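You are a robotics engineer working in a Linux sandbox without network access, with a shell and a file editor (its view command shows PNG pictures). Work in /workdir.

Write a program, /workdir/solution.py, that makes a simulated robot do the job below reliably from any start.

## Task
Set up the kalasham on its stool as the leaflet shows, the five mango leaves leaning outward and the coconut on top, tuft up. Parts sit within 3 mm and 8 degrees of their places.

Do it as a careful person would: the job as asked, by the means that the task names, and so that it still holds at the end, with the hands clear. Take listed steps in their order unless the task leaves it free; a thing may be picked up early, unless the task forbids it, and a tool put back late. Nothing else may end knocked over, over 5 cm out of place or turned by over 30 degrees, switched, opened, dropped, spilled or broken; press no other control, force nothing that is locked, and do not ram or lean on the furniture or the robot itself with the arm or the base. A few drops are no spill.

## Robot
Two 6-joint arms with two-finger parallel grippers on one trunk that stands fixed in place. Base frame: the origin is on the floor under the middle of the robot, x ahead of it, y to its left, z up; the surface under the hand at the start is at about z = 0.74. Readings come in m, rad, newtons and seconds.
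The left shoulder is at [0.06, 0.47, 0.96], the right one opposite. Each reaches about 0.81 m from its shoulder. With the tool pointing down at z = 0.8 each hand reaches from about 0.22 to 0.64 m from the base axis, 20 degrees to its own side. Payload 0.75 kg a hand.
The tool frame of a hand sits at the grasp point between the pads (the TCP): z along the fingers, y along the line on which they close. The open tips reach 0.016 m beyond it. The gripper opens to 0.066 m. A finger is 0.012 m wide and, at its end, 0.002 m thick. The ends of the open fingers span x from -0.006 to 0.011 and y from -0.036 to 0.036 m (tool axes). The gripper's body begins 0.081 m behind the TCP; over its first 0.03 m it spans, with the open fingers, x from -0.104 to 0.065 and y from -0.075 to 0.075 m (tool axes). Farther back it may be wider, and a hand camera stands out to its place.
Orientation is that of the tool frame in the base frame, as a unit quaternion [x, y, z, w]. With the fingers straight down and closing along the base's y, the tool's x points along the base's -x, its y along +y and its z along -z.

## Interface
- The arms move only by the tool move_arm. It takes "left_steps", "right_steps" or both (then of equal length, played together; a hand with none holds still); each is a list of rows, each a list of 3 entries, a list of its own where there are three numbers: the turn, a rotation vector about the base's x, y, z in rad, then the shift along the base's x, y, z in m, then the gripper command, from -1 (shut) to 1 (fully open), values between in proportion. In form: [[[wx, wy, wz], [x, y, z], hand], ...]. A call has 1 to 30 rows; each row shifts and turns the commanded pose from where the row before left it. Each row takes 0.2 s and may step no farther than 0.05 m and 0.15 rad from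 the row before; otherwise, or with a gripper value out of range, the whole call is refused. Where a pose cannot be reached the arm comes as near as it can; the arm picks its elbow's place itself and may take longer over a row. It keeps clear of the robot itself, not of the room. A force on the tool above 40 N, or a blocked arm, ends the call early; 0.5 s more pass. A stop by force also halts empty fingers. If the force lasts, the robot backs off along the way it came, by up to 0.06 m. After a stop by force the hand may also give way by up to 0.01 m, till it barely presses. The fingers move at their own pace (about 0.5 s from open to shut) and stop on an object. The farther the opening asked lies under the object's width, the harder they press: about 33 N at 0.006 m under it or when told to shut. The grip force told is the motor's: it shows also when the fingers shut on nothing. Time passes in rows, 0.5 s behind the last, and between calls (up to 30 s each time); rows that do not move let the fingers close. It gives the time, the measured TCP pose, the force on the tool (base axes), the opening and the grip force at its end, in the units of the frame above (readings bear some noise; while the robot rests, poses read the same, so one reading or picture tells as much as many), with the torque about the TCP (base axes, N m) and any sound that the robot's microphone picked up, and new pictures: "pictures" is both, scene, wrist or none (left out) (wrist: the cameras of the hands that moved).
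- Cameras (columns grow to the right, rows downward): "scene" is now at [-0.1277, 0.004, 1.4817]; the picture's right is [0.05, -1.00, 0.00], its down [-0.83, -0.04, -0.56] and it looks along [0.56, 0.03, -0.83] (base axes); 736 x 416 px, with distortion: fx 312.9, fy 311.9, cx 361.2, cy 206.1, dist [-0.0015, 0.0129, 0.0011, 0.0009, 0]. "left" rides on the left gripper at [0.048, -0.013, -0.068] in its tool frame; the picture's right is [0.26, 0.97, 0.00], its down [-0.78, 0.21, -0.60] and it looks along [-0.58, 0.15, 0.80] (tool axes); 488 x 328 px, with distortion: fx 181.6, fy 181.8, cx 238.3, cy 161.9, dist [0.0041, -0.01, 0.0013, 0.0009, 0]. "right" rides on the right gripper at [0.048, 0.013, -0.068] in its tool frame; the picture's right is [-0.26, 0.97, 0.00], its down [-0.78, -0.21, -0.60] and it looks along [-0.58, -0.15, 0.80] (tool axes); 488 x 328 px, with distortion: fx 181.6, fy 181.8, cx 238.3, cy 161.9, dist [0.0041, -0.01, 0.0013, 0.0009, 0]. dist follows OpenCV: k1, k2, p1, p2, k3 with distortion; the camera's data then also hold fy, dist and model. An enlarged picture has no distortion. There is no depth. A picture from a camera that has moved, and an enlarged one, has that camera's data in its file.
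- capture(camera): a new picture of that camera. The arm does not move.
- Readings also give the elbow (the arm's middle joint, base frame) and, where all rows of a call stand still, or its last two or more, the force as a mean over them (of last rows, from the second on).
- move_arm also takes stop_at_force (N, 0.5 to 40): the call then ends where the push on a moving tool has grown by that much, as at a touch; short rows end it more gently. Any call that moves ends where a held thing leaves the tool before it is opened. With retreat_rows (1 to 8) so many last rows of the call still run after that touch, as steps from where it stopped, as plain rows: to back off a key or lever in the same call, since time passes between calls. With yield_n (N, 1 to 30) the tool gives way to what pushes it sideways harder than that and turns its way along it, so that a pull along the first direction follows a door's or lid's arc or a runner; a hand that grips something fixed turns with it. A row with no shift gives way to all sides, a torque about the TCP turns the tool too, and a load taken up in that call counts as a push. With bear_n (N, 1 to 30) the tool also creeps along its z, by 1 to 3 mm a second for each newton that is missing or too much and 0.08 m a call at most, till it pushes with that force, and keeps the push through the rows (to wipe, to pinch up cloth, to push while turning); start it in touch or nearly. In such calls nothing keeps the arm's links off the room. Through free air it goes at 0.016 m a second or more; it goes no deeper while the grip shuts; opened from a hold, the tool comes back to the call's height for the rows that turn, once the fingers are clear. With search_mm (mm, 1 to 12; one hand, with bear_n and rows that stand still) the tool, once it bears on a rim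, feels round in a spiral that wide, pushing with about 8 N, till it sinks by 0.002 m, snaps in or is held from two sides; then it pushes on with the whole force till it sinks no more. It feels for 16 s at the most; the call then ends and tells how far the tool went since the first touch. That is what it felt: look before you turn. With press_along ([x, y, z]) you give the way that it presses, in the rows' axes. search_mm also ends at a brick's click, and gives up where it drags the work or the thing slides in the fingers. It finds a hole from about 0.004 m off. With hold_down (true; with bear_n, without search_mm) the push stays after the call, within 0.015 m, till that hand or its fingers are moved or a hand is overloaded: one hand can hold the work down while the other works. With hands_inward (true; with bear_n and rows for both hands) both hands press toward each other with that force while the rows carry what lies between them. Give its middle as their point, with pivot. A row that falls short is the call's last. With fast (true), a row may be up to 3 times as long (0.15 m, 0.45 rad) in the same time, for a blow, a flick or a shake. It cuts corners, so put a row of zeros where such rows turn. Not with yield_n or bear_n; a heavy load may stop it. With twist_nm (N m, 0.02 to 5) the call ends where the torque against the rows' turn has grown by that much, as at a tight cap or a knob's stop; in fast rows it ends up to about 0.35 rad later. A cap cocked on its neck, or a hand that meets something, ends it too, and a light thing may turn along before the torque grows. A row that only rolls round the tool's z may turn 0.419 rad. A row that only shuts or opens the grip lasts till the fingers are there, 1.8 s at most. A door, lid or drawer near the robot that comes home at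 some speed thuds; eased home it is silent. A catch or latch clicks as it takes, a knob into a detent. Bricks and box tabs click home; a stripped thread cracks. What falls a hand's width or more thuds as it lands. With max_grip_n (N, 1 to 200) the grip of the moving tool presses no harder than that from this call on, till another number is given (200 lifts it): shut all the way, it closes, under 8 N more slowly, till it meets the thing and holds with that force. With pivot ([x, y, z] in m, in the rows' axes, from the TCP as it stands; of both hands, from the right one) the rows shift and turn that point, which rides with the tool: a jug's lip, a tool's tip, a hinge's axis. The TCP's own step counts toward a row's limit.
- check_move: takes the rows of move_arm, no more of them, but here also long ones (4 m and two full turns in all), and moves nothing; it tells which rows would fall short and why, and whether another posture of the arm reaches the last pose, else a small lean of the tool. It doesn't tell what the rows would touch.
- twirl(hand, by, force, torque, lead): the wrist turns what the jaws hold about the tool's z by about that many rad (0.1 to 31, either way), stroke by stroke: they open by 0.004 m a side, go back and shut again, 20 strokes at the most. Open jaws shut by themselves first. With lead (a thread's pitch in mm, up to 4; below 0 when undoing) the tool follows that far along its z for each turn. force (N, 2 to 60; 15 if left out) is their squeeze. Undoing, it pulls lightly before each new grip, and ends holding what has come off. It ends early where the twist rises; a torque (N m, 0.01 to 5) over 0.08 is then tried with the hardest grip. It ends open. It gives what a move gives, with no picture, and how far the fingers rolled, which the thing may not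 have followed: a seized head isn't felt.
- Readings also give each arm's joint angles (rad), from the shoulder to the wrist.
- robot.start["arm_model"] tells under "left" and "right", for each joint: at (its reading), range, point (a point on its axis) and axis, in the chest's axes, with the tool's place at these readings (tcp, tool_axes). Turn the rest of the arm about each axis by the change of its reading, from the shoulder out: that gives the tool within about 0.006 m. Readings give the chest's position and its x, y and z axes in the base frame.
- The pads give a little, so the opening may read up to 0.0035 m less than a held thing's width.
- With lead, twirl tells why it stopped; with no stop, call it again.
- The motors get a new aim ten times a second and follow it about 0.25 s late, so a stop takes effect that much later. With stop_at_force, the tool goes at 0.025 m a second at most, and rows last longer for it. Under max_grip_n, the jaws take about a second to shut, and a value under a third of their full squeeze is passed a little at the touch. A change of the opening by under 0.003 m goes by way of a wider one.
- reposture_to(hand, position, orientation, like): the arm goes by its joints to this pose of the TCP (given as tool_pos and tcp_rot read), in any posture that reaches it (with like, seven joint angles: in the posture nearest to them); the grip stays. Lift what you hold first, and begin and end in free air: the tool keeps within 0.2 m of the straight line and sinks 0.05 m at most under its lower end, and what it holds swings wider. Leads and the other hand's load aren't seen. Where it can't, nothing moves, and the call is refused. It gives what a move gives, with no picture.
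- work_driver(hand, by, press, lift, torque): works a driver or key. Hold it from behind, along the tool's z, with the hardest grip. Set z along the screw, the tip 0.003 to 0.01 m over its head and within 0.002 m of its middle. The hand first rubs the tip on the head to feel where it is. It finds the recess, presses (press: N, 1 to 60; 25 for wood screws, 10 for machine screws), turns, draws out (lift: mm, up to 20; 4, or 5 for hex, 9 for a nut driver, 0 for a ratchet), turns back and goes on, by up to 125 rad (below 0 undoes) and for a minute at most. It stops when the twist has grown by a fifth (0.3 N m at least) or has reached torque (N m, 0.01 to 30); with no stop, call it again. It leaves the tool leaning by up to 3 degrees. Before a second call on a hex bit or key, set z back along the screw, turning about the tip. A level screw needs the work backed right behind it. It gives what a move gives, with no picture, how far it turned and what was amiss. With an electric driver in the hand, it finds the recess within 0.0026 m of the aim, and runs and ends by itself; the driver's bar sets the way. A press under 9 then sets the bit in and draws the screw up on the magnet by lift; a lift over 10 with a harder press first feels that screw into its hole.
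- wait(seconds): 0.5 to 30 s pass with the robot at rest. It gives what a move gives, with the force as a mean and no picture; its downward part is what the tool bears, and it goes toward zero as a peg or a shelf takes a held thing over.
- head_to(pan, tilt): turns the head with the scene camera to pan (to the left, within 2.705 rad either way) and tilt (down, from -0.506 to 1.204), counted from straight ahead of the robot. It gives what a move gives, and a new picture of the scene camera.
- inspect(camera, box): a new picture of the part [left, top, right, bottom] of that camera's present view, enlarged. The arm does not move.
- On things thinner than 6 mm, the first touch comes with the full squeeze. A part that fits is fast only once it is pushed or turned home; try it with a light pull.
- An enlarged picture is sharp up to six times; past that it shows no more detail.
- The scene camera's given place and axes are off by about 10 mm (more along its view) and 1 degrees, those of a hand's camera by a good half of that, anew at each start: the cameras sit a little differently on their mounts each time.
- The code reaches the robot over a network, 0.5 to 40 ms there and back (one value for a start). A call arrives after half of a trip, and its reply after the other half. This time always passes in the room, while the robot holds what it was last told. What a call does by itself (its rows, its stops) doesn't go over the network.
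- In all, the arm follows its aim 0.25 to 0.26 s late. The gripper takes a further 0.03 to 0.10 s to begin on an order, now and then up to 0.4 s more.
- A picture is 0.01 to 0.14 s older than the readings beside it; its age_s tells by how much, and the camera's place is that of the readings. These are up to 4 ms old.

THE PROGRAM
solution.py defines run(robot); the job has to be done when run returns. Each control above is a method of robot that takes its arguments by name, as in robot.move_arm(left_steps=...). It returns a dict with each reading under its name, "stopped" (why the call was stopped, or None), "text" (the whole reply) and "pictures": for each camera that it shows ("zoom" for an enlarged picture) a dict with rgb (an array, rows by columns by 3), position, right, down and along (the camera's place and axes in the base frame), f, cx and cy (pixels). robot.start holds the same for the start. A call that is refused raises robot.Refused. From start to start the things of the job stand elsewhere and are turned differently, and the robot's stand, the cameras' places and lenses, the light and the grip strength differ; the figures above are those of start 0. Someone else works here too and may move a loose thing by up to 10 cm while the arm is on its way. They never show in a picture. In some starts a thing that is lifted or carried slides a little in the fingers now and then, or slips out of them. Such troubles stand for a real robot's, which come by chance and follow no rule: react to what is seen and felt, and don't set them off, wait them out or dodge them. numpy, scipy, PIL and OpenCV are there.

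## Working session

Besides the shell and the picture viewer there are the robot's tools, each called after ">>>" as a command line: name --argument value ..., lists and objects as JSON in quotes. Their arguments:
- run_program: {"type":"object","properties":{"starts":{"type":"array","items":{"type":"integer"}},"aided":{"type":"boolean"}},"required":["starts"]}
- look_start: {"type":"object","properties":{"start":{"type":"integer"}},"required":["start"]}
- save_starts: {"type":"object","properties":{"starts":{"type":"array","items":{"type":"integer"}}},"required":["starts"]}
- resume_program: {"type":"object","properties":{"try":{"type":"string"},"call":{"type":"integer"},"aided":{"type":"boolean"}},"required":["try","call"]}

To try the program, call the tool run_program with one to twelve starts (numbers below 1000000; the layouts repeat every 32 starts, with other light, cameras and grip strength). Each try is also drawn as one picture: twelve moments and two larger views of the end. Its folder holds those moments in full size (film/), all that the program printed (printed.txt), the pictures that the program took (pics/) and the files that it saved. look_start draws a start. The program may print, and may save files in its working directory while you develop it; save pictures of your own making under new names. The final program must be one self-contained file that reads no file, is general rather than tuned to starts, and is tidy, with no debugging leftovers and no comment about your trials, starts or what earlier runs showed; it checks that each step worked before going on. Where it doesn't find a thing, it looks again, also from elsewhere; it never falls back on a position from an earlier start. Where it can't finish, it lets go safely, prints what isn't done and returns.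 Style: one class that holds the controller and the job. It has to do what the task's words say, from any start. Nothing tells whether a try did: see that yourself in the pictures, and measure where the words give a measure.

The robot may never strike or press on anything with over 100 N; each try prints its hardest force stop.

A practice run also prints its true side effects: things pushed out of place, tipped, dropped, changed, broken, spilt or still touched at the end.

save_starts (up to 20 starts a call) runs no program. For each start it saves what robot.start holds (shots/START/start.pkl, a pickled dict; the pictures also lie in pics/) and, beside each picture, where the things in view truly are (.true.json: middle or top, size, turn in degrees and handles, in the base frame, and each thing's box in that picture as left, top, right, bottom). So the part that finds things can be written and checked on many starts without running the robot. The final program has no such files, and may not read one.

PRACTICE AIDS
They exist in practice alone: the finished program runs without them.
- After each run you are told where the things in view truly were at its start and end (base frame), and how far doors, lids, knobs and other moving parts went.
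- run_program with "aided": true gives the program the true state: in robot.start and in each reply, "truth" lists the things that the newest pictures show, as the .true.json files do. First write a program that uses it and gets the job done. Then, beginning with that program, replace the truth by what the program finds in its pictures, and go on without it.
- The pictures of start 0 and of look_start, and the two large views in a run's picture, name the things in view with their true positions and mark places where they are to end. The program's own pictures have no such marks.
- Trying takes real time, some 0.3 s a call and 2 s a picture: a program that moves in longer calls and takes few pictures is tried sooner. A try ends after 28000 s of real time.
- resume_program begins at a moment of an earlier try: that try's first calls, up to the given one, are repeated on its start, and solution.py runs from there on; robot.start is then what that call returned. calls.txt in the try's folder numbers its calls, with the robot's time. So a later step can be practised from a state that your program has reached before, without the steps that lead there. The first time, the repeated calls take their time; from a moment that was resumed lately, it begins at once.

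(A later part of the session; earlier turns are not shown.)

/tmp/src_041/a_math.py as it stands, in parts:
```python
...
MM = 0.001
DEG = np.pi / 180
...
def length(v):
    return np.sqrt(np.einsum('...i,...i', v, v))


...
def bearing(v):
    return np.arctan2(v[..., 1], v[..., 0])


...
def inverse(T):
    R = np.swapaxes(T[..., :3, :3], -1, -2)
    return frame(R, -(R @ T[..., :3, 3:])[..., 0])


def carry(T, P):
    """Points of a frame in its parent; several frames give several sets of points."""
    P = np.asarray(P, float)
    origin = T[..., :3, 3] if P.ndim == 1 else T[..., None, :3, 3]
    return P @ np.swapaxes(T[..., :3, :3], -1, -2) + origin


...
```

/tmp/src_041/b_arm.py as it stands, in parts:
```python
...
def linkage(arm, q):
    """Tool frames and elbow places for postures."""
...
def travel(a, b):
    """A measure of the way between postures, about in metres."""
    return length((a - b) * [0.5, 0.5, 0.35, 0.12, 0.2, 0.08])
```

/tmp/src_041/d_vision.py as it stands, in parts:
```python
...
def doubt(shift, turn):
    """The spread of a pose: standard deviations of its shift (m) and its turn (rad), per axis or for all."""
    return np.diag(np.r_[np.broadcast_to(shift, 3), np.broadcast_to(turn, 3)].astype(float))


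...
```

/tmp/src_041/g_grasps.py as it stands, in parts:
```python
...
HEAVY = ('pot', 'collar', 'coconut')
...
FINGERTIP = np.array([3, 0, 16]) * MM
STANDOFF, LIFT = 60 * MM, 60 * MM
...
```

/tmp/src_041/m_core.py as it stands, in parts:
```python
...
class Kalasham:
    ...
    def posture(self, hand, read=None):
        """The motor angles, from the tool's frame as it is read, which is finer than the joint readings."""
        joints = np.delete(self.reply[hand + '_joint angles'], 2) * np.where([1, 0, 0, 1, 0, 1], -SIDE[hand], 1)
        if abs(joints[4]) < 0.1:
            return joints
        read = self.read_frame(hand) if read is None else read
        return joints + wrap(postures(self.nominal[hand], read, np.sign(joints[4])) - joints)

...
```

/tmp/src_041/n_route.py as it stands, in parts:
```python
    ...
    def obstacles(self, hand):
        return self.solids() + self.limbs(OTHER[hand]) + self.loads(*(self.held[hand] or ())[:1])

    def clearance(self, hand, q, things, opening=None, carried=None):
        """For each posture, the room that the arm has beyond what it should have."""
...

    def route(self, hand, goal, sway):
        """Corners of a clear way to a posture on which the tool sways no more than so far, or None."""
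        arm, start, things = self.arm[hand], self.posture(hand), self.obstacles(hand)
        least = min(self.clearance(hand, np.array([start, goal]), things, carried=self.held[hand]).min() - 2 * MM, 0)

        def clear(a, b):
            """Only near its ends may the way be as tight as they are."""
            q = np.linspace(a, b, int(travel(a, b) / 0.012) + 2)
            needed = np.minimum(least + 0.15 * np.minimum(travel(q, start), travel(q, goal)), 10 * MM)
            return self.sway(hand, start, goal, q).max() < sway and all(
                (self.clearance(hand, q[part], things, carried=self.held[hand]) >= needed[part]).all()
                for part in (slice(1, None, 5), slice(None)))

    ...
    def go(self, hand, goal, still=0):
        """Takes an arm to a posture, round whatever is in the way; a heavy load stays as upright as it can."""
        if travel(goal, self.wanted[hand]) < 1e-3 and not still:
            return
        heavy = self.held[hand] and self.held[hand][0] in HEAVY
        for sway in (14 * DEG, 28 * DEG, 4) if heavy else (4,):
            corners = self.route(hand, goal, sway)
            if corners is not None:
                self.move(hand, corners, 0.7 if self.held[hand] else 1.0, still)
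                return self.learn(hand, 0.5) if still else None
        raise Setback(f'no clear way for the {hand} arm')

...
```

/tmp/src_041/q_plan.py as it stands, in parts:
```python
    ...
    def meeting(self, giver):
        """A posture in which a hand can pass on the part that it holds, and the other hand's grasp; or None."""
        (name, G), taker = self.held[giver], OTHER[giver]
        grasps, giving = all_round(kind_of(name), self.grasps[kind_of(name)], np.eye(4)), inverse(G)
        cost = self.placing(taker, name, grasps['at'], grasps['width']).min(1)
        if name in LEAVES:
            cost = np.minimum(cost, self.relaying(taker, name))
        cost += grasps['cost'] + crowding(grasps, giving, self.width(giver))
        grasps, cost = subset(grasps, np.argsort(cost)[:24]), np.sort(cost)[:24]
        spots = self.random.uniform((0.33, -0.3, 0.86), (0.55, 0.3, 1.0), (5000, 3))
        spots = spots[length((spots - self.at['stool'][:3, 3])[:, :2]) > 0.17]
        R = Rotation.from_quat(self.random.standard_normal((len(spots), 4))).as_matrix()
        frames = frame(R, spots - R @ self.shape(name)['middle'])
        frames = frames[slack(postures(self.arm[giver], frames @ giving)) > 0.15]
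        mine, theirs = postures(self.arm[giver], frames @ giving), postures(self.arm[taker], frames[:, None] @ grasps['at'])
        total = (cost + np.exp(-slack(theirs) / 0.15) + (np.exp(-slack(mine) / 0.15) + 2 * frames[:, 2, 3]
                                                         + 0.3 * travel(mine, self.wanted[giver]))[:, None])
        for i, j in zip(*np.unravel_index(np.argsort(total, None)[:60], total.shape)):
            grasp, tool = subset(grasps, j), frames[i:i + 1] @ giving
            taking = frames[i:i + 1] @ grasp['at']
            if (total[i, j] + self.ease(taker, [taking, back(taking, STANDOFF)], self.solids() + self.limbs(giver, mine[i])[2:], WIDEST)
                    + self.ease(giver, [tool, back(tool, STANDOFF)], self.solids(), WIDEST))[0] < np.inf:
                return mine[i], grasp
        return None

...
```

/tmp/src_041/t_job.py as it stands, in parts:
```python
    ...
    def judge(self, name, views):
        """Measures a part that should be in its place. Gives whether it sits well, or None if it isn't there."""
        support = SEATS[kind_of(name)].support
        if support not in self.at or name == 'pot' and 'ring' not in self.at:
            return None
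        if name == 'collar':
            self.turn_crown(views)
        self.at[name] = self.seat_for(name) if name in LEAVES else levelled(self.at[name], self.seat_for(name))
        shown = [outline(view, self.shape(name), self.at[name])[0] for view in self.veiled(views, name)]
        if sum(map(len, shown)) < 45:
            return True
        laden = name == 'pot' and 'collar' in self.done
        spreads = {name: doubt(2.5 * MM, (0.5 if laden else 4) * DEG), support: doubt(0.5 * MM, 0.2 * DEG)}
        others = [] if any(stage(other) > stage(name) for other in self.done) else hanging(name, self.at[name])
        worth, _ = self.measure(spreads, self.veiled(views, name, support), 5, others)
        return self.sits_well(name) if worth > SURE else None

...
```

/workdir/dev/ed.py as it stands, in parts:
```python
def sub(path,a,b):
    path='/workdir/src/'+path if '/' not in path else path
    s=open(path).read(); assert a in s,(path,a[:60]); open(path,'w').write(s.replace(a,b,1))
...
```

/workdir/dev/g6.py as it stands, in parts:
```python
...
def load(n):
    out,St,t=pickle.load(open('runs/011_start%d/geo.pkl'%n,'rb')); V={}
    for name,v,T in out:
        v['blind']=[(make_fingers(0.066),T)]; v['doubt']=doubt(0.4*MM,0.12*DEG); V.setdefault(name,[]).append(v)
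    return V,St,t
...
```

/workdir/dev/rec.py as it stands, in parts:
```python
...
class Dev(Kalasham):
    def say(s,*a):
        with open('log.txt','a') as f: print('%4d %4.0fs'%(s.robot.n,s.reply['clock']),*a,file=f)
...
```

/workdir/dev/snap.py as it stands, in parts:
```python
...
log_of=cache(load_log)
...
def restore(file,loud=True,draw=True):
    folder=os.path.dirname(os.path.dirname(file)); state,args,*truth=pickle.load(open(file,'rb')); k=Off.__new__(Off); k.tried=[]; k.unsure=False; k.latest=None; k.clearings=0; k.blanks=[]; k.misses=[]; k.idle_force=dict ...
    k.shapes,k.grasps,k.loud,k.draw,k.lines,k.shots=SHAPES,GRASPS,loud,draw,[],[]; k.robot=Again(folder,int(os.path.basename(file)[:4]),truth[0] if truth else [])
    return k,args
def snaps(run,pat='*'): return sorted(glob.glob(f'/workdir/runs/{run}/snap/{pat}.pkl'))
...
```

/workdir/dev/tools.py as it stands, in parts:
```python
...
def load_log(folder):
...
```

```bash
cd /workdir && export OMP_NUM_THREADS=1 OPENBLAS_NUM_THREADS=1 && sed -n 1,60p src/g_grasps.py && sed -n 96,112p src/n_route.py && ls runs/042_start437/snap | grep review && cat dev/rec.py
```

```text
# ---------------------------------------------------------------- grasps and seats

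LEAVES = tuple(f'leaf{number}' for number in range(1, 6))
PARTS = ('ring', 'pot', 'marigold', 'collar') + LEAVES + ('coconut',)
HEAVY = ('pot', 'collar', 'coconut')
# The parts that may lie on their belly, and how far over its centre the open fingertips meet it.
ROUND = dict(pot=39 * MM, coconut=25 * MM)
FURNITURE = ('table', 'board', 'wall', 'trunk')
# For each part: what it sits on and how high; the heights over its seat at which it is lined up, has to be
# centred and is let go; how far over its seat it may stick and still slide in; how far it may lean as it goes in.
Seat = namedtuple('Seat', 'support height hover entry drop stuck lean')
SEATS = {kind: Seat(support, *np.array(sizes) * MM, lean * DEG) for kind, support, *sizes, lean in (
    ('ring', 'stool', 4.2, 11, 5, 0, 4.2, 2.0), ('pot', 'stool', 7.4, 13, 1, 0, 2.5, 1.0),
    ('marigold', 'pot', 72.8, 42, 35, 35, 0, 3.0), ('collar', 'pot', 83.4, 20, 2, 0, 2.5, 2.0),
    ('leaf', 'collar', 18.0, 20, 11, 0, 7.5, 2.5), ('coconut', 'collar', 13.0, 14, 1, 0, 2.5, 1.5))}
SOCKETS = frame(spin(2, np.arange(5) * 72 * DEG)) @ frame(p=(44.5 * MM, 0, 0))
FINGERTIP = np.array([3, 0, 16]) * MM
STANDOFF, LIFT = 60 * MM, 60 * MM
DETOUR, FULL_GRIP = 4.0, 200


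def kind_of(name):
    return name.rstrip('0123456789')


def stage(name):
    """The step of the leaflet that a part belongs to."""
    return list(SEATS).index(kind_of(name))


def back(T, distance):
    """Tool frames drawn back along their fingers."""
    return T @ frame(p=-distance * UP)


def raised(T, height):
    return shifted(T, height * UP)


def levelled(T, seat):
    """A frame brought onto a seat by the least turn."""
    return frame(swing(T[:3, 2], seat[:3, 2]) @ T[:3, :3], seat[:3, 3])


def paired(name, shift, turn):
    """The doubts about a part and about what it sits on."""
    support = SEATS[kind_of(name)].support
    return {name: doubt(shift, turn), support: doubt(1.5 * MM, 0.3 * DEG if support == 'stool' else DEG)}


def hanging(name, seat):
    """Frames in which a part may have caught on the rim of its seat, or rolled in it."""
    rim, *tilts = dict(ring=(35, 9), pot=(0, 16, 34), marigold=(44, 17, 28), collar=(32, 10), coconut=(0, 16)).get(name, (0,))
    return [turned(seat, np.cross(UP, way) * tilt * DEG, seat[:3, 3] + rim * MM * way + BELLY * (name in ROUND))
            for tilt in tilts for way in heading(np.arange(10) * 36 * DEG)]


def symmetries(kind):
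    """The turns that leave a part looking the same."""
    count = dict(leaf=1, collar=5).get(kind, 24)
        if travel(goal, self.wanted[hand]) < 1e-3 and not still:
            return
        heavy = self.held[hand] and self.held[hand][0] in HEAVY
        for sway in (14 * DEG, 28 * DEG, 4) if heavy else (4,):
            corners = self.route(hand, goal, sway)
            if corners is not None:
                self.move(hand, corners, 0.7 if self.held[hand] else 1.0, still)
                return self.learn(hand, 0.5) if still else None
        raise Setback(f'no clear way for the {hand} arm')

    def rest(self, hand):
        """Takes an arm out of the way, without tipping what it holds."""
        if not self.held[hand]:
            return self.go(hand, rest_posture(hand))
        tool, spots = self.tool(hand), self.random.uniform((0.28, 0.2, 0.92), (0.5, 0.45, 1.05), (400, 3))
        R = spin(2, self.random.normal(0, 1, len(spots))) @ tool[:3, :3]
        q = postures(self.arm[hand], frame(R, spots * [1, SIDE[hand], 1]))
0487_review.pkl
0712_review.pkl
0834_review.pkl
0984_review.pkl


# ======== development harness
import pickle, time, sys, os, traceback, copy
np.set_printoptions(precision=3, suppress=True, linewidth=170)
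TRUE=dict(ring='pot ring',pot='kalasham pot',marigold='marigold',collar='collar',coconut='coconut',leaf='mango',stool='stool')
STATE=('arm','head','mount','nominal','at','held','opening','wanted','drag','aim','white','done','reply','lens','random')
class Recorder:
    def __init__(s,robot):
        s.robot=robot; s.start=robot.start; s.Refused=robot.Refused; s.n=0; s.file=open('log.pkl','wb'); s.truth={}; s.keep(robot.start); s.put('start',{},robot.start)
    def keep(s,r):
        if r.get('truth'): s.truth=r['truth']
    def put(s,name,kw,r):
        r=dict(r); r['pictures']={c:{k:v for k,v in p.items() if k!='rgb'} for c,p in r.get('pictures',{}).items()}
        pickle.dump((name,kw,r),s.file); s.file.flush()
    def __getattr__(s,name):
        def call(**kw):
            r=getattr(s.robot,name)(**kw); s.n+=1; s.put(name,kw,r); s.keep(r)
            odd=[l for l in r.get('text','').split('\n') if 'reach' in l or 'sound' in l or 'hear' in l or 'microphone' in l]
            if r.get('stopped') or odd:
                with open('log.txt','a') as f: print('!! call',s.n,r.get('stopped'),odd,file=f)
            return r
        return call
def true(robot,name): return [t for t in robot.start['truth'] if name in t['name']]
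def slim(view): return {k:v for k,v in view.items() if k not in('tones','blind','hsv')}
def drawn(view,items,size=330):
    im=np.ascontiguousarray(view['rgb'][...,::-1]); al=[outline(view,sh,T,[it for j,it in enumerate(items) if j!=k]) for k,(sh,T) in enumerate(items)]
    a=np.vstack([project(view,carry(T,sh['sparse'])) for sh,T in items]); a=np.clip(a,0,im.shape[1::-1]); c=(a.min(0)+a.max(0))/2; h=max((a.max(0)-a.min(0)).max()/2*1.25,20); k=size/2/h
    im=cv2.warpAffine(im,np.column_stack([k*np.eye(2),size/2-k*c]),(size,size),flags=cv2.INTER_CUBIC)
    for P,uv,n,kind in al:
        for p in uv: cv2.circle(im,tuple(int(x*16) for x in (p-c)*k+size/2),12,(255,255,0),-1,cv2.LINE_AA,4)
    return im
_mf,_ml=make_fingers,make_limb
def make_fingers(o): return dict(_mf(o),tag=('make_fingers',o))
def make_limb(a,b): return dict(_ml(a,b),tag=('make_limb',a,b))
RATED=[]; _rated=rated
def rated(kind,shape,result,views):
    r=_rated(kind,shape,result,views); RATED.append((r,views)); return r
class Dev(Kalasham):
    def say(s,*a):
        with open('log.txt','a') as f: print('%4d %4.0fs'%(s.robot.n,s.reply['clock']),*a,file=f)
    def look(s,*a,**k):
        v=super().look(*a,**k); v['call']=s.robot.n; return v
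    def packed(s,v):
        names={id(x):n for n,x in s.shapes.items()}
        d={k:v[k] for k in('T','f','c','camera','q','white','doubt','call') if k in v}
        d['blind']=[(names.get(id(x)) or x.get('tag',('make_housing',)),T) for x,T in v['blind']]
        if v['rgb'].shape[1]>800: d['rgb']=v['rgb']
        return d
    def state(s):
        d={k:getattr(s,k) for k in vars(s) if k not in('robot','shapes','grasps','crowds')}; d['reply']={k:v for k,v in s.reply.items() if k!='pictures'}
        d['lens']={c:dict(p,rgb=np.zeros(p['rgb'].shape[:2]+(0,),np.uint8)) for c,p in s.lens.items()}; return d
    def snap(s,tag,*args):
        os.makedirs('snap',exist_ok=True); pickle.dump((s.state(),args,s.robot.truth),open('snap/%04d_%s.pkl'%(s.robot.n,tag),'wb'))
    def versus(s,name):
        t=[x for x in s.robot.truth if TRUE.get(kind_of(name),'?') in x['name']]
        if not t or not(name in s.at or s.holder(name)): return ''
        c=s.middle(name)+getattr(s,'gauge',0); x=min(t,key=lambda x:length(c-x['centre'])); T=s.where(name)
        return 'err%s tilt %.0f/%d'%(((c-x['centre'])*1000).round().astype(int),angle(T[:3,2],UP)/DEG,x['tilt'])
    def picture(s,tag,names,views):
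        items=[(s.shape(n),s.where(n)) for n in names if n in s.at or s.holder(n)]
        if items: os.makedirs('fits',exist_ok=True); cv2.imwrite('fits/%04d_%s.jpg'%(s.robot.n,tag),np.hstack([drawn(v,items) for v in views]),[1,88])
    def best_rated(s,step=1):
        r=RATED[:]; RATED.clear(); i=max(range(0,len(r),step),key=lambda i:r[i][0]['worth']); return r[i:i+step],len(r)//step
    def measure(s,spreads,views,*a,**k):
        RATED.clear(); old={n:s.where(n) for n in spreads}; s.snap('measure',spreads,[s.packed(v) for v in views]); w=super().measure(spreads,views,*a,**k); R,tries=s.best_rated(len(spreads))
        for n,(r,v) in zip(spreads,R): s.say('  fit',n,'%.2f'%r['worth'],' '.join('%.2f/%d'%x for x in r['per_view']),'moved %.1fmm %.1f°'%(length(carry(old[n],s.shape(n)['middle'])-carry(r['T'],s.shape(n)['middle']))*1000,angle(old[n][:3,2],r['T'][:3,2])/DEG),s.versus(n))
        s.picture(list(spreads)[0],spreads,R[0][1]); return w
    def measure_load(s,hand,*a):
        RATED.clear(); name,G=s.held[hand]; s.snap('load',hand); ok=super().measure_load(hand,*a); ((r,v),),tries=s.best_rated(); D=inverse(s.tool(hand))@r['T']
        s.say('  load',name,'%.2f'%r['worth'],' '.join('%.2f/%d'%x for x in r['per_view']),'tries',tries,'shift',((carry(D@inverse(G),FINGERTIP)-FINGERTIP)*1000).round(1),'turn',(rotvec((D@inverse(G))[:3,:3])/DEG).round(),'w %.1f'%(s.width(hand)*1000),s.versus(name))
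        s.picture('load',[name],v); return ok
    def see(s,views,kind,near=None,least=0.4):
        RATED.clear(); s.snap('see',[s.packed(v) for v in views],kind,near); f=super().see(views,kind,near,least)
        w=lambda n:max([r['worth'] for r,_ in RATED if length(carry(r['T'],s.shape(n)['middle'])-s.middle(n))<1e-5],default=0)
        s.say('  see',kind,views[0]['camera'],[n+' %.2f '%w(n)+s.versus(n) for n in f]); s.picture('see'+kind,f,views); return f
    def misfit(s,name):
        m=super().misfit(name); T,S=s.where(name),s.seat_for(name); s.say('  misfit',name,((T-S)[:3,3]*1000).round(1),'%.1f°'%(m[2]/DEG)); return m
    def settle(s,hand,goal,onward,point=FINGERTIP,*a,**k):
        n=s.robot.n; super().settle(hand,goal,onward,point,*a,**k); s.say('  settle x%d'%(s.robot.n-n),(s.miss(hand,goal,point)*1000).round(1))
    def grip(s,hand,opening,**k):
        goal=linkage(s.arm[hand],s.wanted[hand])[0]; a=s.miss(hand,goal,FINGERTIP); super().grip(hand,opening,**k)
        s.say('  grip',hand,'miss',(a*1000).round(1),'->',(s.miss(hand,goal,FINGERTIP)*1000).round(1),'w %.1f'%(s.width(hand)*1000),'F',s.reply[hand+'_finger_force'],'lean %.0f'%(angle(goal[:3,2],-UP)/DEG))
    def approach(s,hand,name,g): s.say('approach',hand,name,'w%.0f'%(g['width']*1000),'tip',(carry(g['at'],FINGERTIP)*1000).round(),'cost %.1f'%g['cost']); super().approach(hand,name,g)
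    def place(s,hand,*a): s.say('place',hand,s.held[hand][0]); return super().place(hand,*a)
    def route(s,hand,goal,sway):
        r=super().route(hand,goal,sway)
        if r is None: s.say('  no route',hand,'%.0f'%(sway/DEG))
        return r
    def lookouts(s,*a,**k):
        p=super().lookouts(*a,**k); s.say('  posts',len(p)-1); return p
    def centre_marigold(s): s.say('CENTRE marigold'); return super().centre_marigold()
    def push_leaf(s,name,hand,st): s.say('PUSH',hand,name,s.middle(name).round(3),(st[-1]-st[0])[:2,3].round(3),'lean %.0f'%(angle(st[0][:3,2],-UP)/DEG),'z %.3f'%carry(st[0],FINGERTIP)[2]); return super().push_leaf(name,hand,st)
    def swivel(s,name,turn): s.say('SWIVEL',name,'%.0f'%(turn/DEG)); return super().swivel(name,turn)
    def soon_barred(s,name):
        b=super().soon_barred(name)
        if b: s.say('BARRED',name,s.middle(name).round(3))
        return b
    def put_down(s,hand): s.say('put down',hand); return super().put_down(hand)
    def pass_over(s,hand): s.say('pass',hand); return super().pass_over(hand)
    def seated(s,name,*a):
        ok=super().seated(name,*a); s.say('SEATED' if ok else 'NOT SEATED',name,(s.offset(name)[:2]*1000).round(1) if name not in LEAVES else ''); return ok
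    def calibrate(s):
        ok=super().calibrate(); t=[x for x in s.robot.start.get('truth',[]) if 'stool' in x['name']]
        if t: s.gauge=np.r_[(t[0]['centre']-s.at['stool'][:3,3])[:2],0]
        s.say('calibrated',ok,getattr(s,'gauge',None)); return ok
    def report(s,t):
        s.say('SETBACK' if 'Setback' in t else 'END',t)
        if sys.exc_info()[0] not in(None,Setback): s.say('!! CRASH',traceback.format_exc())
    def play(s,hand,way,still=0,**o):
        super().play(hand,way,still,**o)
        if sys._getframe(1).f_code.co_name=='draw_out': s.say('  draw',(s.tool(hand)[:3,3]*1000).round(1),s.reply[hand+'_contact_force'],s.reply[hand+'_finger_force'],'w %.1f'%(s.width(hand)*1000))
    def review(s): s.snap('review'); s.say('review'); super().review(); s.say('reviewed',s.done)
    most=900
    def advance(s,name):
        if s.robot.n>s.most: s.patience=0; raise Setback('too long')
        s.snap('advance',name); return super().advance(name)
```

```bash
cd /workdir && grep -n "" runs/042_start420/log.txt | awk -F: '{print}' | grep -n "SETB" | head; tail -40 runs/042_start420/calls.txt | cut -c1-150 | head -5; sed -n 505,520p runs/042_start420/calls.txt | cut -c1-200
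```

```text
144:144: 289  478s SETBACK Setback: the right arm stopped: stopped in row 9 (right hand): the held thing left the tool; the commanded pose is now the measured one.
269:269: 513  904s SETBACK Setback: the left arm stopped: stopped in row 18 (left hand): the held thing left the tool; the commanded pose is now the measured one.
303:303: 541  970s SETBACK Setback: the fingers shut to 2 mm instead of 8.
378:378: 663 1214s SETBACK Setback: the leaf is not where it was.
431:431: 743 1377s SETBACK Setback: the leaf is not to be found.
484:484: 821 1523s SETBACK Setback: the leaf is not to be found.
540:540: 899 1674s SETBACK Setback: the leaf is not to be found.
566:566: 908 1699s SETBACK Setback: too long.
869 1612.4 s inspect
870 1616.3 s move_arm
871 1616.4 s inspect
872 1621.7 s move_arm
873 1621.7 s inspect
505 887.3 s move_arm
506 889.3 s move_arm
507 890.8 s move_arm
508 892.5 s move_arm
509 894.5 s move_arm
510 899.6 s move_arm
511 899.6 s inspect
512 899.7 s inspect
513 903.8 s move_arm
514 907.5 s move_arm
515 907.5 s inspect
516 908.6 s inspect
517 912.3 s move_arm
518 912.4 s inspect
519 916.7 s move_arm
520 916.7 s inspect
```

```bash
cd /workdir && export OMP_NUM_THREADS=1 OPENBLAS_NUM_THREADS=1 && sed -n 250,275p runs/042_start420/log.txt | cut -c1-200; cat > /tmp/q1.py <<'E'
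import sys; sys.path.insert(0,'/workdir/dev')
from snap import *
L=log_of('/workdir/runs/042_start420')
for n in range(506,517):
    name,kw,r=L[n]
    print(n,name,r.get('left_tool_pos'),r.get('right_tool_pos'),r.get('left_grip_width'),len(kw.get('left_steps',[])),[l for l in r['text'].split('\n') if 'sound' in l or 'thud' in l])
    for t in r.get('truth',[]) or []:
        if 'mango' in t['name'] and n in(511,512,515,516): print('   ',t['name'],t['centre'])
name,kw,r=L[513]; p=np.array(L[512][2]['left_tool_pos'])
for i,row in enumerate(kw['left_steps']):
    p=p+row[1]; print(i+1,p.round(3))
k,_=restore(snaps('042_start420','*advance*')[-1],loud=False)
print(k.at['board'], k.at['stool'][:3,3]); print(k.shapes['table'].keys())
E
python3 /tmp/q1.py; grep -n "table" src/c_solids.py; sed -n 1,70p src/b_arm.py | grep -n "rest_posture" -A6
```

```text
 477  826s   fit collar 0.70 0.68/256 0.69/284 0.85/260 moved 0.2mm 0.1° err[0 1 1] tilt 0/0
 477  826s   misfit leaf4 [-1.2 -1.9 -0.7] 2.7°
 477  826s SEATED leaf4 
 480  836s   fit stool 0.65 0.65/167 moved 0.1mm 0.0° err[-1  0  0] tilt 0/0
 483  841s   see leaf right ['leaf3 0.80 err[-2  0  0] tilt 66/66']
 483  841s approach right leaf3 w8 tip [ 3.  0. 18.] cost 1.9
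 486  846s   fit leaf3 0.73 0.71/81 0.87/92 moved 1.3mm 0.4° err[-2  0 -1] tilt 66/66
 489  853s   settle x2 [-0.8 -0.7 -0.5]
 491  857s   grip right miss [-0.6 -2.  -0.4] -> [ 0.3 -2.7 -0.4] w 7.5 F 21.2 lean 21
 494  860s   load leaf3 0.19 0.82/14 0.00/8 tries 13 shift [2.9 0.4 1.8] turn [ 0. 31.  1.] w 7.5 err[-9 -6 -4] tilt 66/67
 497  865s   load leaf3 0.71 0.66/12 0.87/37 tries 4 shift [-1.7  1.1  0.4] turn [-19.   1.  -3.] w 7.5 err[-1  0 -1] tilt 13/11
 497  865s pass right
 499  874s approach left leaf3 w2 tip [16. -4. 48.] cost 0.3
 502  881s   fit leaf3 0.76 0.85/40 0.85/62 moved 1.7mm 0.8° err[-1 -1  0] tilt 39/40
 505  887s   settle x2 [ 0.5 -0.3 -0.5]
 507  891s   grip left miss [-0.3  0.7 -0.1] -> [0.5 0.3 0.1] w 1.8 F 33.0 lean 95
 508  892s   grip right miss [-2.4  1.3 -0.4] -> [-2.3  0.8 -0.7] w 19.4 F 0.0 lean 78
 512  900s   load leaf3 0.76 0.49/4 0.85/82 tries 1 shift [-2.   0.5 -1.3] turn [ 3.  2. -2.] w 1.8 err[0 1 1] tilt 38/38
!! call 513 stopped in row 18 (left hand): the held thing left the tool; the commanded pose is now the measured one ['heard: thud, thud, thud']
 513  904s SETBACK Setback: the left arm stopped: stopped in row 18 (left hand): the held thing left the tool; the commanded pose is now the measured one.
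 513  904s review
 515  908s   fit stool 0.67 0.68/167 moved 0.1mm 0.0° err[-1  0  0] tilt 0/0
 515  908s   posts 2
 521  921s   fit pot 0.64 0.86/70 0.79/53 0.81/56 moved 0.9mm 0.0° err[0 0 0] tilt 0/0
 521  921s   fit stool 0.77 0.73/165 0.92/82 0.72/110 moved 0.3mm 0.0° err[0 0 0] tilt 0/0
 521  921s   misfit pot [-0.7 -0.6 -0.7] 0.0°
506 move_arm [0.4004, 0.1566, 0.9306] [0.4003, 0.1174, 0.9151] 0.0184 7 []
507 move_arm [0.4011, 0.1561, 0.9308] [0.4007, 0.1172, 0.9148] 0.0018 5 []
508 move_arm [0.4012, 0.1557, 0.9308] [0.4008, 0.1167, 0.9145] 0.0018 0 []
509 move_arm [0.4013, 0.1555, 0.9307] [0.363, 0.0982, 0.9234] 0.0018 0 []
510 move_arm [0.4015, 0.1551, 0.9307] [0.3649, -0.4398, 1.1506] 0.0018 0 []
511 inspect None None None 0 []
    enamel mango leaf [0.486, -0.116, 0.751]
    enamel mango leaf [0.571, -0.037, 0.932]
    enamel mango leaf [0.422, -0.011, 0.932]
    enamel mango leaf [0.419, 0.16, 0.923]
    enamel mango leaf [0.557, 0.056, 0.932]
512 inspect None None None 0 []
    enamel mango leaf [0.486, -0.116, 0.751]
    enamel mango leaf [0.571, -0.037, 0.932]
    enamel mango leaf [0.422, -0.011, 0.932]
    enamel mango leaf [0.419, 0.16, 0.923]
    enamel mango leaf [0.557, 0.056, 0.932]
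513 move_arm [0.2594, 0.1135, 0.8758] [0.3635, -0.4397, 1.1497] 0.0 30 ['heard: thud, thud, thud']
514 move_arm [0.3608, 0.4417, 1.1463] [0.3635, -0.4397, 1.1496] 0.0 16 []
515 inspect None None None 0 []
    enamel mango leaf [0.486, -0.116, 0.751]
    enamel mango leaf [0.571, -0.037, 0.932]
    enamel mango leaf [0.422, -0.011, 0.932]
    enamel mango leaf [-0.218, 0.757, 0.015]
    enamel mango leaf [0.557, 0.056, 0.932]
516 inspect None None None 0 []
    enamel mango leaf [0.486, -0.116, 0.751]
    enamel mango leaf [0.571, -0.037, 0.932]
    enamel mango leaf [0.422, -0.011, 0.932]
    enamel mango leaf [-0.218, 0.757, 0.015]
    enamel mango leaf [0.557, 0.056, 0.932]
58:    table = (distance_transform_edt(1 - mask) - distance_transform_edt(mask) + mask) * cell
64:        return table[i[..., 1], i[..., 0]] + length(at - inside) * cell * 0.7
280:        P = P[np.argsort(P[:, np.ptp(P, axis=0).argmax()], kind='stable')]
318:        table=make_block((500, 620, 50), (275, 0, -59), 0.5), wall=make_block((1000, 50, 900), (0, -652, 0), 0.5),
62:def rest_posture(hand):
63-    return np.array([-0.1 * SIDE[hand], -0.3, 1.6, 0, 1.6, 0])
64-
65-
66-def travel(a, b):
67-    """A measure of the way between postures, about in metres."""
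68-    return length((a - b) * [0.5, 0.5, 0.35, 0.12, 0.2, 0.08])Traceback (most recent call last):
  File "/tmp/q1.py", line 9, in <module>
    name,kw,r=L[513]; p=np.array(L[512][2]['left_tool_pos'])
                                 ~~~~~~~~~^^^^^^^^^^^^^^^^^
KeyError: 'left_tool_pos'
```

```bash
cd /workdir && export OMP_NUM_THREADS=1 OPENBLAS_NUM_THREADS=1 && awk '$1>=487 && $1<=510' runs/042_start437/log.txt | cut -c1-170 | head -70
```

```text
 487  836s   fit leaf3 0.49 0.90/8 0.42/43 0.65/81 moved 3.5mm 1.1° err[ 0  0 -1] tilt 1/4
 487  836s   fit collar 0.68 0.79/189 0.65/249 0.80/215 moved 0.5mm 0.4° err[-1 -1  2] tilt 1/0
 487  836s   misfit leaf3 [-2.2  1.2 -1.9] 1.2°
 487  836s SEATED leaf3 
 487  836s review
 490  845s   fit stool 0.75 0.75/155 moved 0.0mm 0.0° err[1 0 0] tilt 0/0
 490  845s   posts 2
 498  871s   fit pot 0.55 0.93/65 0.38/26 0.75/49 moved 4.7mm 0.0° err[ 2  0 -4] tilt 0/0
 498  871s   fit stool 0.73 0.76/155 0.52/37 0.79/63 moved 0.2mm 0.0° err[1 0 0] tilt 0/0
 498  871s   misfit pot [ 1.1 -0.8 -4.5] 0.0°
 498  871s   fit marigold 0.61 0.83/43 0.43/24 0.64/21 moved 1.5mm 2.5° err[ 3  1 -6] tilt 2/1
 498  871s   fit pot 0.50 0.93/65 0.29/21 0.80/52 moved 0.1mm 0.0° err[ 2  0 -4] tilt 0/0
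 498  871s   misfit marigold [ 0.2  0.7 -1.3] 2.5°
 498  871s   fit collar 0.63 0.77/309 0.60/305 0.70/310 moved 3.8mm 1.5° err[ 1 -1  0] tilt 1/0
 498  871s   fit pot 0.52 0.93/65 0.42/19 0.80/52 moved 0.1mm 0.0° err[ 2  0 -4] tilt 0/0
 498  871s   misfit collar [-0.6 -0.6  3.6] 5.1°
 498  871s   fit leaf1 0.65 0.83/87 0.88/34 0.56/76 moved 4.8mm 3.9° err[ 0  0 -2] tilt 3/4
 498  871s   fit collar 0.65 0.78/317 0.64/284 0.70/317 moved 0.1mm 0.0° err[ 1 -1  1] tilt 1/0
 498  871s   misfit leaf1 [ 0.1  0.  -1.7] 3.9°
 498  871s   fit leaf5 0.66 0.84/90 0.47/25 0.75/24 moved 1.7mm 2.6° err[-3  1  3] tilt 2/4
 498  871s   fit collar 0.65 0.78/316 0.63/288 0.71/317 moved 0.1mm 0.0° err[ 1 -1  1] tilt 1/0
 498  871s   misfit leaf5 [-1.8 -0.1  2.4] 2.6°
 498  871s   fit leaf2 0.65 0.84/57 0.64/36 0.76/31 moved 2.1mm 3.4° err[ 1  1 -1] tilt 4/4
 498  871s   fit collar 0.65 0.78/316 0.63/289 0.71/317 moved 0.1mm 0.0° err[ 1 -1  1] tilt 1/0
 498  871s   misfit leaf2 [-0.6  0.8  1.3] 3.6°
 498  871s   fit leaf4 0.67 0.81/56 0.70/21 0.70/31 moved 1.7mm 2.6° err[-1 -2  0] tilt 3/4
 498  871s   fit collar 0.65 0.78/317 0.63/291 0.71/317 moved 0.1mm 0.0° err[ 1 -1  1] tilt 1/0
 498  871s   misfit leaf4 [-0.3 -0.4  1.4] 2.6°
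 498  871s   fit leaf3 0.84 0.96/37 0.88/73 0.93/34 moved 2.3mm 2.1° err[ 2  0 -1] tilt 3/4
 498  871s   fit collar 0.65 0.78/312 0.63/291 0.72/312 moved 0.1mm 0.0° err[ 1 -1  1] tilt 1/0
 498  871s   misfit leaf3 [0.1 0.6 1.4] 2.2°
 498  871s   posts 1
 502  892s   fit collar 0.72 0.77/314 0.82/296 moved 4.4mm 1.3° err[ 1 -1  1] tilt 1/0
 502  892s   fit pot 0.62 0.93/65 0.67/4 moved 0.1mm 0.0° err[ 2  0 -4] tilt 0/0
 502  892s   misfit collar [-1.1 -0.6  4.1] 5.1°
 502  892s   posts 1
 506  905s   fit collar 0.72 0.77/315 0.80/298 moved 4.9mm 1.3° err[ 0 -1  1] tilt 1/0
 506  905s   fit pot 0.65 0.93/65 0.00/0 moved 0.0mm 0.0° err[ 2  0 -4] tilt 0/0
 506  905s   misfit collar [-1.4 -0.6  4.5] 5.0°
 506  905s reviewed ['ring', 'pot', 'marigold', 'leaf1', 'leaf5', 'leaf2', 'leaf4', 'leaf3']
 506  905s approach left leaf3 w34 tip [19.  0. 45.] cost 7.4
 509  916s   fit leaf3 0.72 0.72/75 0.86/37 moved 0.8mm 0.6° err[ 2  0 -1] tilt 3/4
```

```bash
cd /workdir && export OMP_NUM_THREADS=1 OPENBLAS_NUM_THREADS=1 && cat > /tmp/q1.py <<'E'
import sys; sys.path.insert(0,'/workdir/dev')
from snap import *
L=log_of('/workdir/runs/042_start420')
name,kw,r=L[513]; p=np.array(L[510][2]['left_tool_pos'])
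for i,row in enumerate(kw['left_steps']):
    p=p+row[1]; print(i+1,p.round(3),end='; ')
k,_=restore(snaps('042_start420','*advance*')[-1],loud=False)
print(k.at['board'], k.at['stool'][:3,3])
import re
for f in sorted(glob.glob('/workdir/runs/0[234]*/log.txt')):
    t=open(f).read()
    for m in re.finditer(r'!! call (\d+) stopped in row (\d+) \((\w+) hand\): the held thing left',t):
        n=int(m.group(1)); hand=m.group(3); folder=os.path.dirname(f)
        try: L=load_log(folder)
        except Exception as e: continue
        if n>=len(L): continue
        r=L[n][2]; kw=L[n][1]
        print(os.path.basename(folder),n,hand,'row',m.group(2),'of',len(kw.get(hand+'_steps',[])),r[hand+'_tool_pos'],[l for l in r['text'].split('\n') if 'heard' in l],end=' ')
        pre=[x for x in L[:n] if x[2].get('truth')]; post=[x for x in L[n+1:n+8] if x[2].get('truth')]
        if pre and post:
            a,b=pre[-1][2]['truth'],post[0][2]['truth']
            for tb in b:
                if 'centre' in tb and min([length(np.array(tb['centre'])-ta['centre']) for ta in a if ta['name']==tb['name']],default=1)>0.01: print('|',tb['name'],tb['centre'],end='')
        print()
E
python3 /tmp/q1.py
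```

```text
1 [0.395 0.15  0.931]; 2 [0.384 0.142 0.931]; 3 [0.373 0.134 0.931]; 4 [0.361 0.128 0.931]; 5 [0.35  0.122 0.929]; 6 [0.339 0.118 0.925]; 7 [0.329 0.114 0.921]; 8 [0.318 0.111 0.917]; 9 [0.309 0.109 0.912]; 10 [0.299 0.108 0.908]; 11 [0.291 0.108 0.903]; 12 [0.283 0.108 0.898]; 13 [0.275 0.109 0.892]; 14 [0.269 0.111 0.887]; 15 [0.263 0.113 0.882]; 16 [0.258 0.116 0.876]; 17 [0.254 0.119 0.871]; 18 [0.25  0.122 0.866]; 19 [0.248 0.125 0.86 ]; 20 [0.246 0.129 0.855]; 21 [0.245 0.133 0.85 ]; 22 [0.245 0.137 0.846]; 23 [0.246 0.141 0.841]; 24 [0.247 0.145 0.837]; 25 [0.25  0.149 0.833]; 26 [0.253 0.153 0.83 ]; 27 [0.256 0.156 0.827]; 28 [0.261 0.16  0.824]; 29 [0.266 0.163 0.822]; 30 [0.272 0.166 0.82 ]; [[ 1.     0.002  0.     0.455]
 [-0.002  1.     0.    -0.014]
 [ 0.     0.     1.     0.749]
 [ 0.     0.     0.     1.   ]] [ 0.506 -0.001  0.779]
022_start96 590 left row 1 of 8 [0.6928, 0.3028, 0.9327] [] | turmeric coconut [0.706, 0.287, 0.808]
024_start106 62 left row 5 of 5 [0.7776, 0.2708, 0.835] [] 
024_start99 64 left row 4 of 5 [0.7201, 0.1894, 0.8314] [] 
026_start99 202 left row 9 of 9 [0.5642, 0.2375, 0.9096] [] 
027_start121 75 left row 18 of 18 [0.7087, 0.409, 0.9028] [] | turmeric coconut [0.699, 0.446, 0.774]
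028_start139 65 right row 10 of 10 [0.3374, 0.0395, 0.8354] [] | brass pot ring [0.346, 0.046, 0.76]
028_start139 227 right row 8 of 10 [0.3971, -0.1896, 0.8377] [] 
028_start148 383 right row 1 of 10 [0.5092, -0.0345, 0.9625] ['heard: thud, thud'] | enamel mango leaf [0.665, -0.233, 0.76]
030_start138 473 right row 19 of 30 [0.428, -0.1158, 0.8496] [] | enamel mango leaf [0.472, -0.1, 0.764]
030_start138 703 left row 8 of 10 [0.4289, 0.2036, 0.8282] [] 
033_start266 963 left row 22 of 30 [0.4905, 0.1643, 1.0328] ['heard: thud, thud, thud, thud'] | brass leaf collar [0.403, 0.157, 0.766]| enamel mango leaf [-0.041, 0.515, 0.002]| enamel mango leaf [0.644, 0.052, 0.747]| enamel mango leaf [0.435, 0.093, 0.764]| enamel mango leaf [0.484, 0.129, 0.751]| enamel mango leaf [0.302, 0.244, 0.734]
035_start324 108 left row 11 of 11 [0.4686, -0.005, 0.941] [] | kalasham pot [0.481, 0.136, 0.796]
036_start356 535 left row 10 of 10 [0.5468, 0.2352, 0.9248] [] 
039_start384 71 right row 21 of 21 [0.5062, -0.0407, 0.8494] [] | brass pot ring [0.493, -0.024, 0.788]
039_start393 427 right row 8 of 10 [0.5499, -0.4508, 0.8167] [] | enamel mango leaf [0.554, -0.418, 0.771]
042_start416 322 right row 4 of 8 [0.5313, 0.025, 0.9801] ['heard: thud, thud'] | enamel mango leaf [0.587, -0.032, 0.765]
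042_start419 236 right row 11 of 11 [0.4761, -0.2977, 0.8518] [] | brass leaf collar [0.451, -0.285, 0.766]
042_start419 361 right row 6 of 9 [0.4289, -0.0629, 0.9528] ['heard: thud, thud'] | enamel mango leaf [0.374, 0.094, 0.751]
042_start420 289 right row 9 of 23 [0.5746, -0.2811, 0.8648] [] | enamel mango leaf [0.664, -0.335, 0.755]
042_start420 513 left row 18 of 30 [0.2594, 0.1135, 0.8758] ['heard: thud, thud, thud'] | enamel mango leaf [-0.218, 0.757, 0.015]
042_start427 498 right row 7 of 11 [0.5603, -0.391, 0.8388] [] | enamel mango leaf [0.592, -0.413, 0.747]
042_start431 191 right row 11 of 25 [0.5142, -0.3541, 0.9298] [] | brass leaf collar [0.431, -0.339, 0.766]
042_start431 236 right row 5 of 5 [0.4603, -0.029, 0.9558] [] | brass leaf collar [0.503, -0.011, 0.885]
042_start436 67 left row 8 of 10 [0.3346, 0.1721, 0.8311] [] 
042_start438 105 left row 9 of 11 [0.5794, 0.1032, 0.9072] [] | kalasham pot [0.592, 0.088, 0.798]
```

```bash
cd /workdir && export OMP_NUM_THREADS=1 OPENBLAS_NUM_THREADS=1 && cat > /tmp/e1.py <<'E'
import sys; sys.path.insert(0,'/workdir/dev')
from ed import *
sub('src/t_job.py','''        laden = name == 'pot' and 'collar' in self.done
        spreads = {name: doubt(2.5 * MM, (0.5 if laden else 4) * DEG), support: doubt(0.5 * MM, 0.2 * DEG)}
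''','''        spreads = {name: doubt(2.5 * MM, 4 * DEG), support: doubt(0.5 * MM, 0.2 * DEG)}
        if name == 'pot' and 'collar' in self.done:
            # Its rim is hidden now, and with the collar level on it, it can't have risen or tipped.
            spreads[name] = doubt(np.array([2, 2, 0.2]) * MM, 0.5 * DEG)
''')
sub('src/n_route.py','''    def route(self, hand, goal, sway):
        """Corners of a clear way to a posture on which the tool sways no more than so far, or None."""
        arm, start, things = self.arm[hand], self.posture(hand), self.obstacles(hand)
        least = min(self.clearance(hand, np.array([start, goal]), things, carried=self.held[hand]).min() - 2 * MM, 0)
''','''    def inland(self, T):
        """How far tool frames have their fingertips from the near edge of the table."""
        return carry(inverse(self.at['board']) @ T, FINGERTIP)[..., 0] - TABLE_EDGE

    def route(self, hand, goal, sway, margin):
        """Corners of a clear way to a posture, or None. On it the tool sways no more than so far and, if a margin
        is given, keeps that far from the table's edge."""
        arm, start, things = self.arm[hand], self.posture(hand), self.obstacles(hand)
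        ends = np.array([start, goal])
        least = min(self.clearance(hand, ends, things, carried=self.held[hand]).min() - 2 * MM, 0)
        margin = margin and min(margin, self.inland(linkage(arm, ends)[0]).min() - 10 * MM)
''')
sub('src/n_route.py','''            needed = np.minimum(''','''            if margin and self.inland(linkage(arm, q)[0]).min() < margin:
                return False
            needed = np.minimum(''')
sub('src/n_route.py','''        """Takes an arm to a posture, round whatever is in the way; a heavy load stays as upright as it can."""
        if travel(goal, self.wanted[hand]) < 1e-3 and not still:
            return
        heavy = self.held[hand] and self.held[hand][0] in HEAVY
        for sway in (14 * DEG, 28 * DEG, 4) if heavy else (4,):
            corners = self.route(hand, goal, sway)
''','''        """Takes an arm to a posture, round whatever is in the way.

        As far as can be, a load stays well over the table, and a heavy one upright."""
        if travel(goal, self.wanted[hand]) < 1e-3 and not still:
            return
        limits = [(4, None)]
        if self.held[hand] and self.held[hand][0] in HEAVY:
            limits[:0] = [(14 * DEG, MARGIN), (28 * DEG, MARGIN / 2)]
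        elif self.held[hand]:
            limits[:0] = [(4, MARGIN), (4, MARGIN / 2)]
        for sway, margin in limits:
            corners = self.route(hand, goal, sway, margin)
''')
sub('src/g_grasps.py','''STANDOFF, LIFT = 60 * MM, 60 * MM
''','''STANDOFF, LIFT = 60 * MM, 60 * MM
# The table's near edge in the frame of the board, and how far from it things are to be carried.
TABLE_EDGE, MARGIN = -0.225, 0.11
''')
sub('dev/rec.py','''    def route(s,hand,goal,sway):
        r=super().route(hand,goal,sway)
        if r is None: s.say('  no route',hand,'%.0f'%(sway/DEG))''','''    def route(s,hand,goal,sway,margin):
        r=super().route(hand,goal,sway,margin)
        if r is None: s.say('  no route',hand,'%.0f'%(sway/DEG),margin)''')
sub('src/q_plan.py','''        spots = self.random.uniform((0.33, -0.3, 0.86), (0.55, 0.3, 1.0), (5000, 3))
''','''        spots = self.random.uniform((0.33, -0.3, 0.86), (0.55, 0.3, 1.0), (5000, 3))
''')
E
python3 /tmp/e1.py; sed -n 108,140p src/n_route.py; grep -n "def doubt" -A6 src/*.py; python3 - <<'E'
import sys; sys.path.insert(0,'/workdir/dev')
from snap import *
for f in sorted(glob.glob('/workdir/runs/042*')):
    s=sorted(glob.glob(f+'/snap/*advance*'))
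    if s:
        st=pickle.load(open(s[0],'rb'))[0]; print(f[-3:],st['at']['board'][:3,3].round(3),st['at']['stool'][:3,3].round(3), np.degrees(bearing(st['at']['board'][:3,0])).round(1))
E
```

```text
            return
        limits = [(4, None)]
        if self.held[hand] and self.held[hand][0] in HEAVY:
            limits[:0] = [(14 * DEG, MARGIN), (28 * DEG, MARGIN / 2)]
        elif self.held[hand]:
            limits[:0] = [(4, MARGIN), (4, MARGIN / 2)]
        for sway, margin in limits:
            corners = self.route(hand, goal, sway, margin)
            if corners is not None:
                self.move(hand, corners, 0.7 if self.held[hand] else 1.0, still)
                return self.learn(hand, 0.5) if still else None
        raise Setback(f'no clear way for the {hand} arm')

    def rest(self, hand):
        """Takes an arm out of the way, without tipping what it holds."""
        if not self.held[hand]:
            return self.go(hand, rest_posture(hand))
        tool, spots = self.tool(hand), self.random.uniform((0.28, 0.2, 0.92), (0.5, 0.45, 1.05), (400, 3))
        R = spin(2, self.random.normal(0, 1, len(spots))) @ tool[:3, :3]
        q = postures(self.arm[hand], frame(R, spots * [1, SIDE[hand], 1]))
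        q = q[slack(q) > 0.1]
        q = q[np.argsort(travel(q, self.wanted[hand]))[:40]]
        q = q[self.clearance(hand, q, self.obstacles(hand), carried=self.held[hand]) > 13 * MM]
        self.go(hand, q[0] if len(q) else rest_posture(hand), still=3)

    def viewpoints(self, hand, target, near, far, lowest, count=1500):
        """Postures within reach from which a hand's camera sees a point ahead of its fingers."""
        rise, distance = self.random.uniform(lowest, 85 * DEG, count), self.random.uniform(near, far, (count, 1))
        out = heading(self.random.uniform(0, 2 * np.pi, count)) * np.cos(rise)[:, None] + np.sin(rise)[:, None] * UP
        R = axes(-out, self.random.standard_normal((count, 3))) @ spin(0, -self.random.uniform(12, 24, count) * DEG)
        q = postures(self.arm[hand], frame(R, target + out * distance) @ inverse(self.arm[hand]['mount']))
        return q[slack(q) > 0.08]

src/d_vision.py:131:def doubt(shift, turn):
src/d_vision.py-132-    """The spread of a pose: standard deviations of its shift (m) and its turn (rad), per axis or for all."""
src/d_vision.py-133-    return np.diag(np.r_[np.broadcast_to(shift, 3), np.broadcast_to(turn, 3)].astype(float))
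src/d_vision.py-134-
src/d_vision.py-135-
src/d_vision.py-136-def swinging(tool, middle, shift, turn):
src/d_vision.py-137-    """The spread of a part that may slide between the pads and swing about the line on which they close."""
--
src/r_skills.py:120:        def doubt_left(posture):
src/r_skills.py-121-            limbs = self.limbs(hand, posture)
src/r_skills.py-122-            T = limbs[0][1] @ G
src/r_skills.py-123-            return blur(self.insight('scene', self.head, [(self.shape(name), T)], carry(T, self.shape(name)['middle']), limbs))
src/r_skills.py-124-
src/r_skills.py-125-        if len(q):
src/r_skills.py-126-            self.go(hand, min(q, key=doubt_left), still=3)
416 [ 0.505 -0.012  0.749] [ 0.502 -0.021  0.779] -0.8
417 [ 0.507 -0.015  0.749] [ 0.544 -0.035  0.779] -0.5
419 [ 0.492 -0.071  0.749] [ 0.388 -0.094  0.779] 2.0
420 [ 0.455 -0.014  0.749] [ 0.508 -0.001  0.779] -0.1
422 [ 0.454 -0.066  0.749] [ 0.392 -0.067  0.779] -0.3
427 [ 0.496 -0.058  0.749] [ 0.555 -0.068  0.779] 0.0
431 [ 0.454 -0.029  0.749] [ 0.506 -0.009  0.779] 0.5
436 [ 0.492 -0.059  0.749] [0.538 0.028 0.779] -0.4
437 [ 0.439 -0.002  0.749] [0.354 0.003 0.779] -1.2
438 [ 0.501 -0.093  0.749] [ 0.385 -0.091  0.779] -1.1
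440 [ 0.49  -0.056  0.749] [ 0.478 -0.037  0.779] -0.1
441 [ 0.452 -0.006  0.749] [ 0.347 -0.001  0.779] 0.4
```

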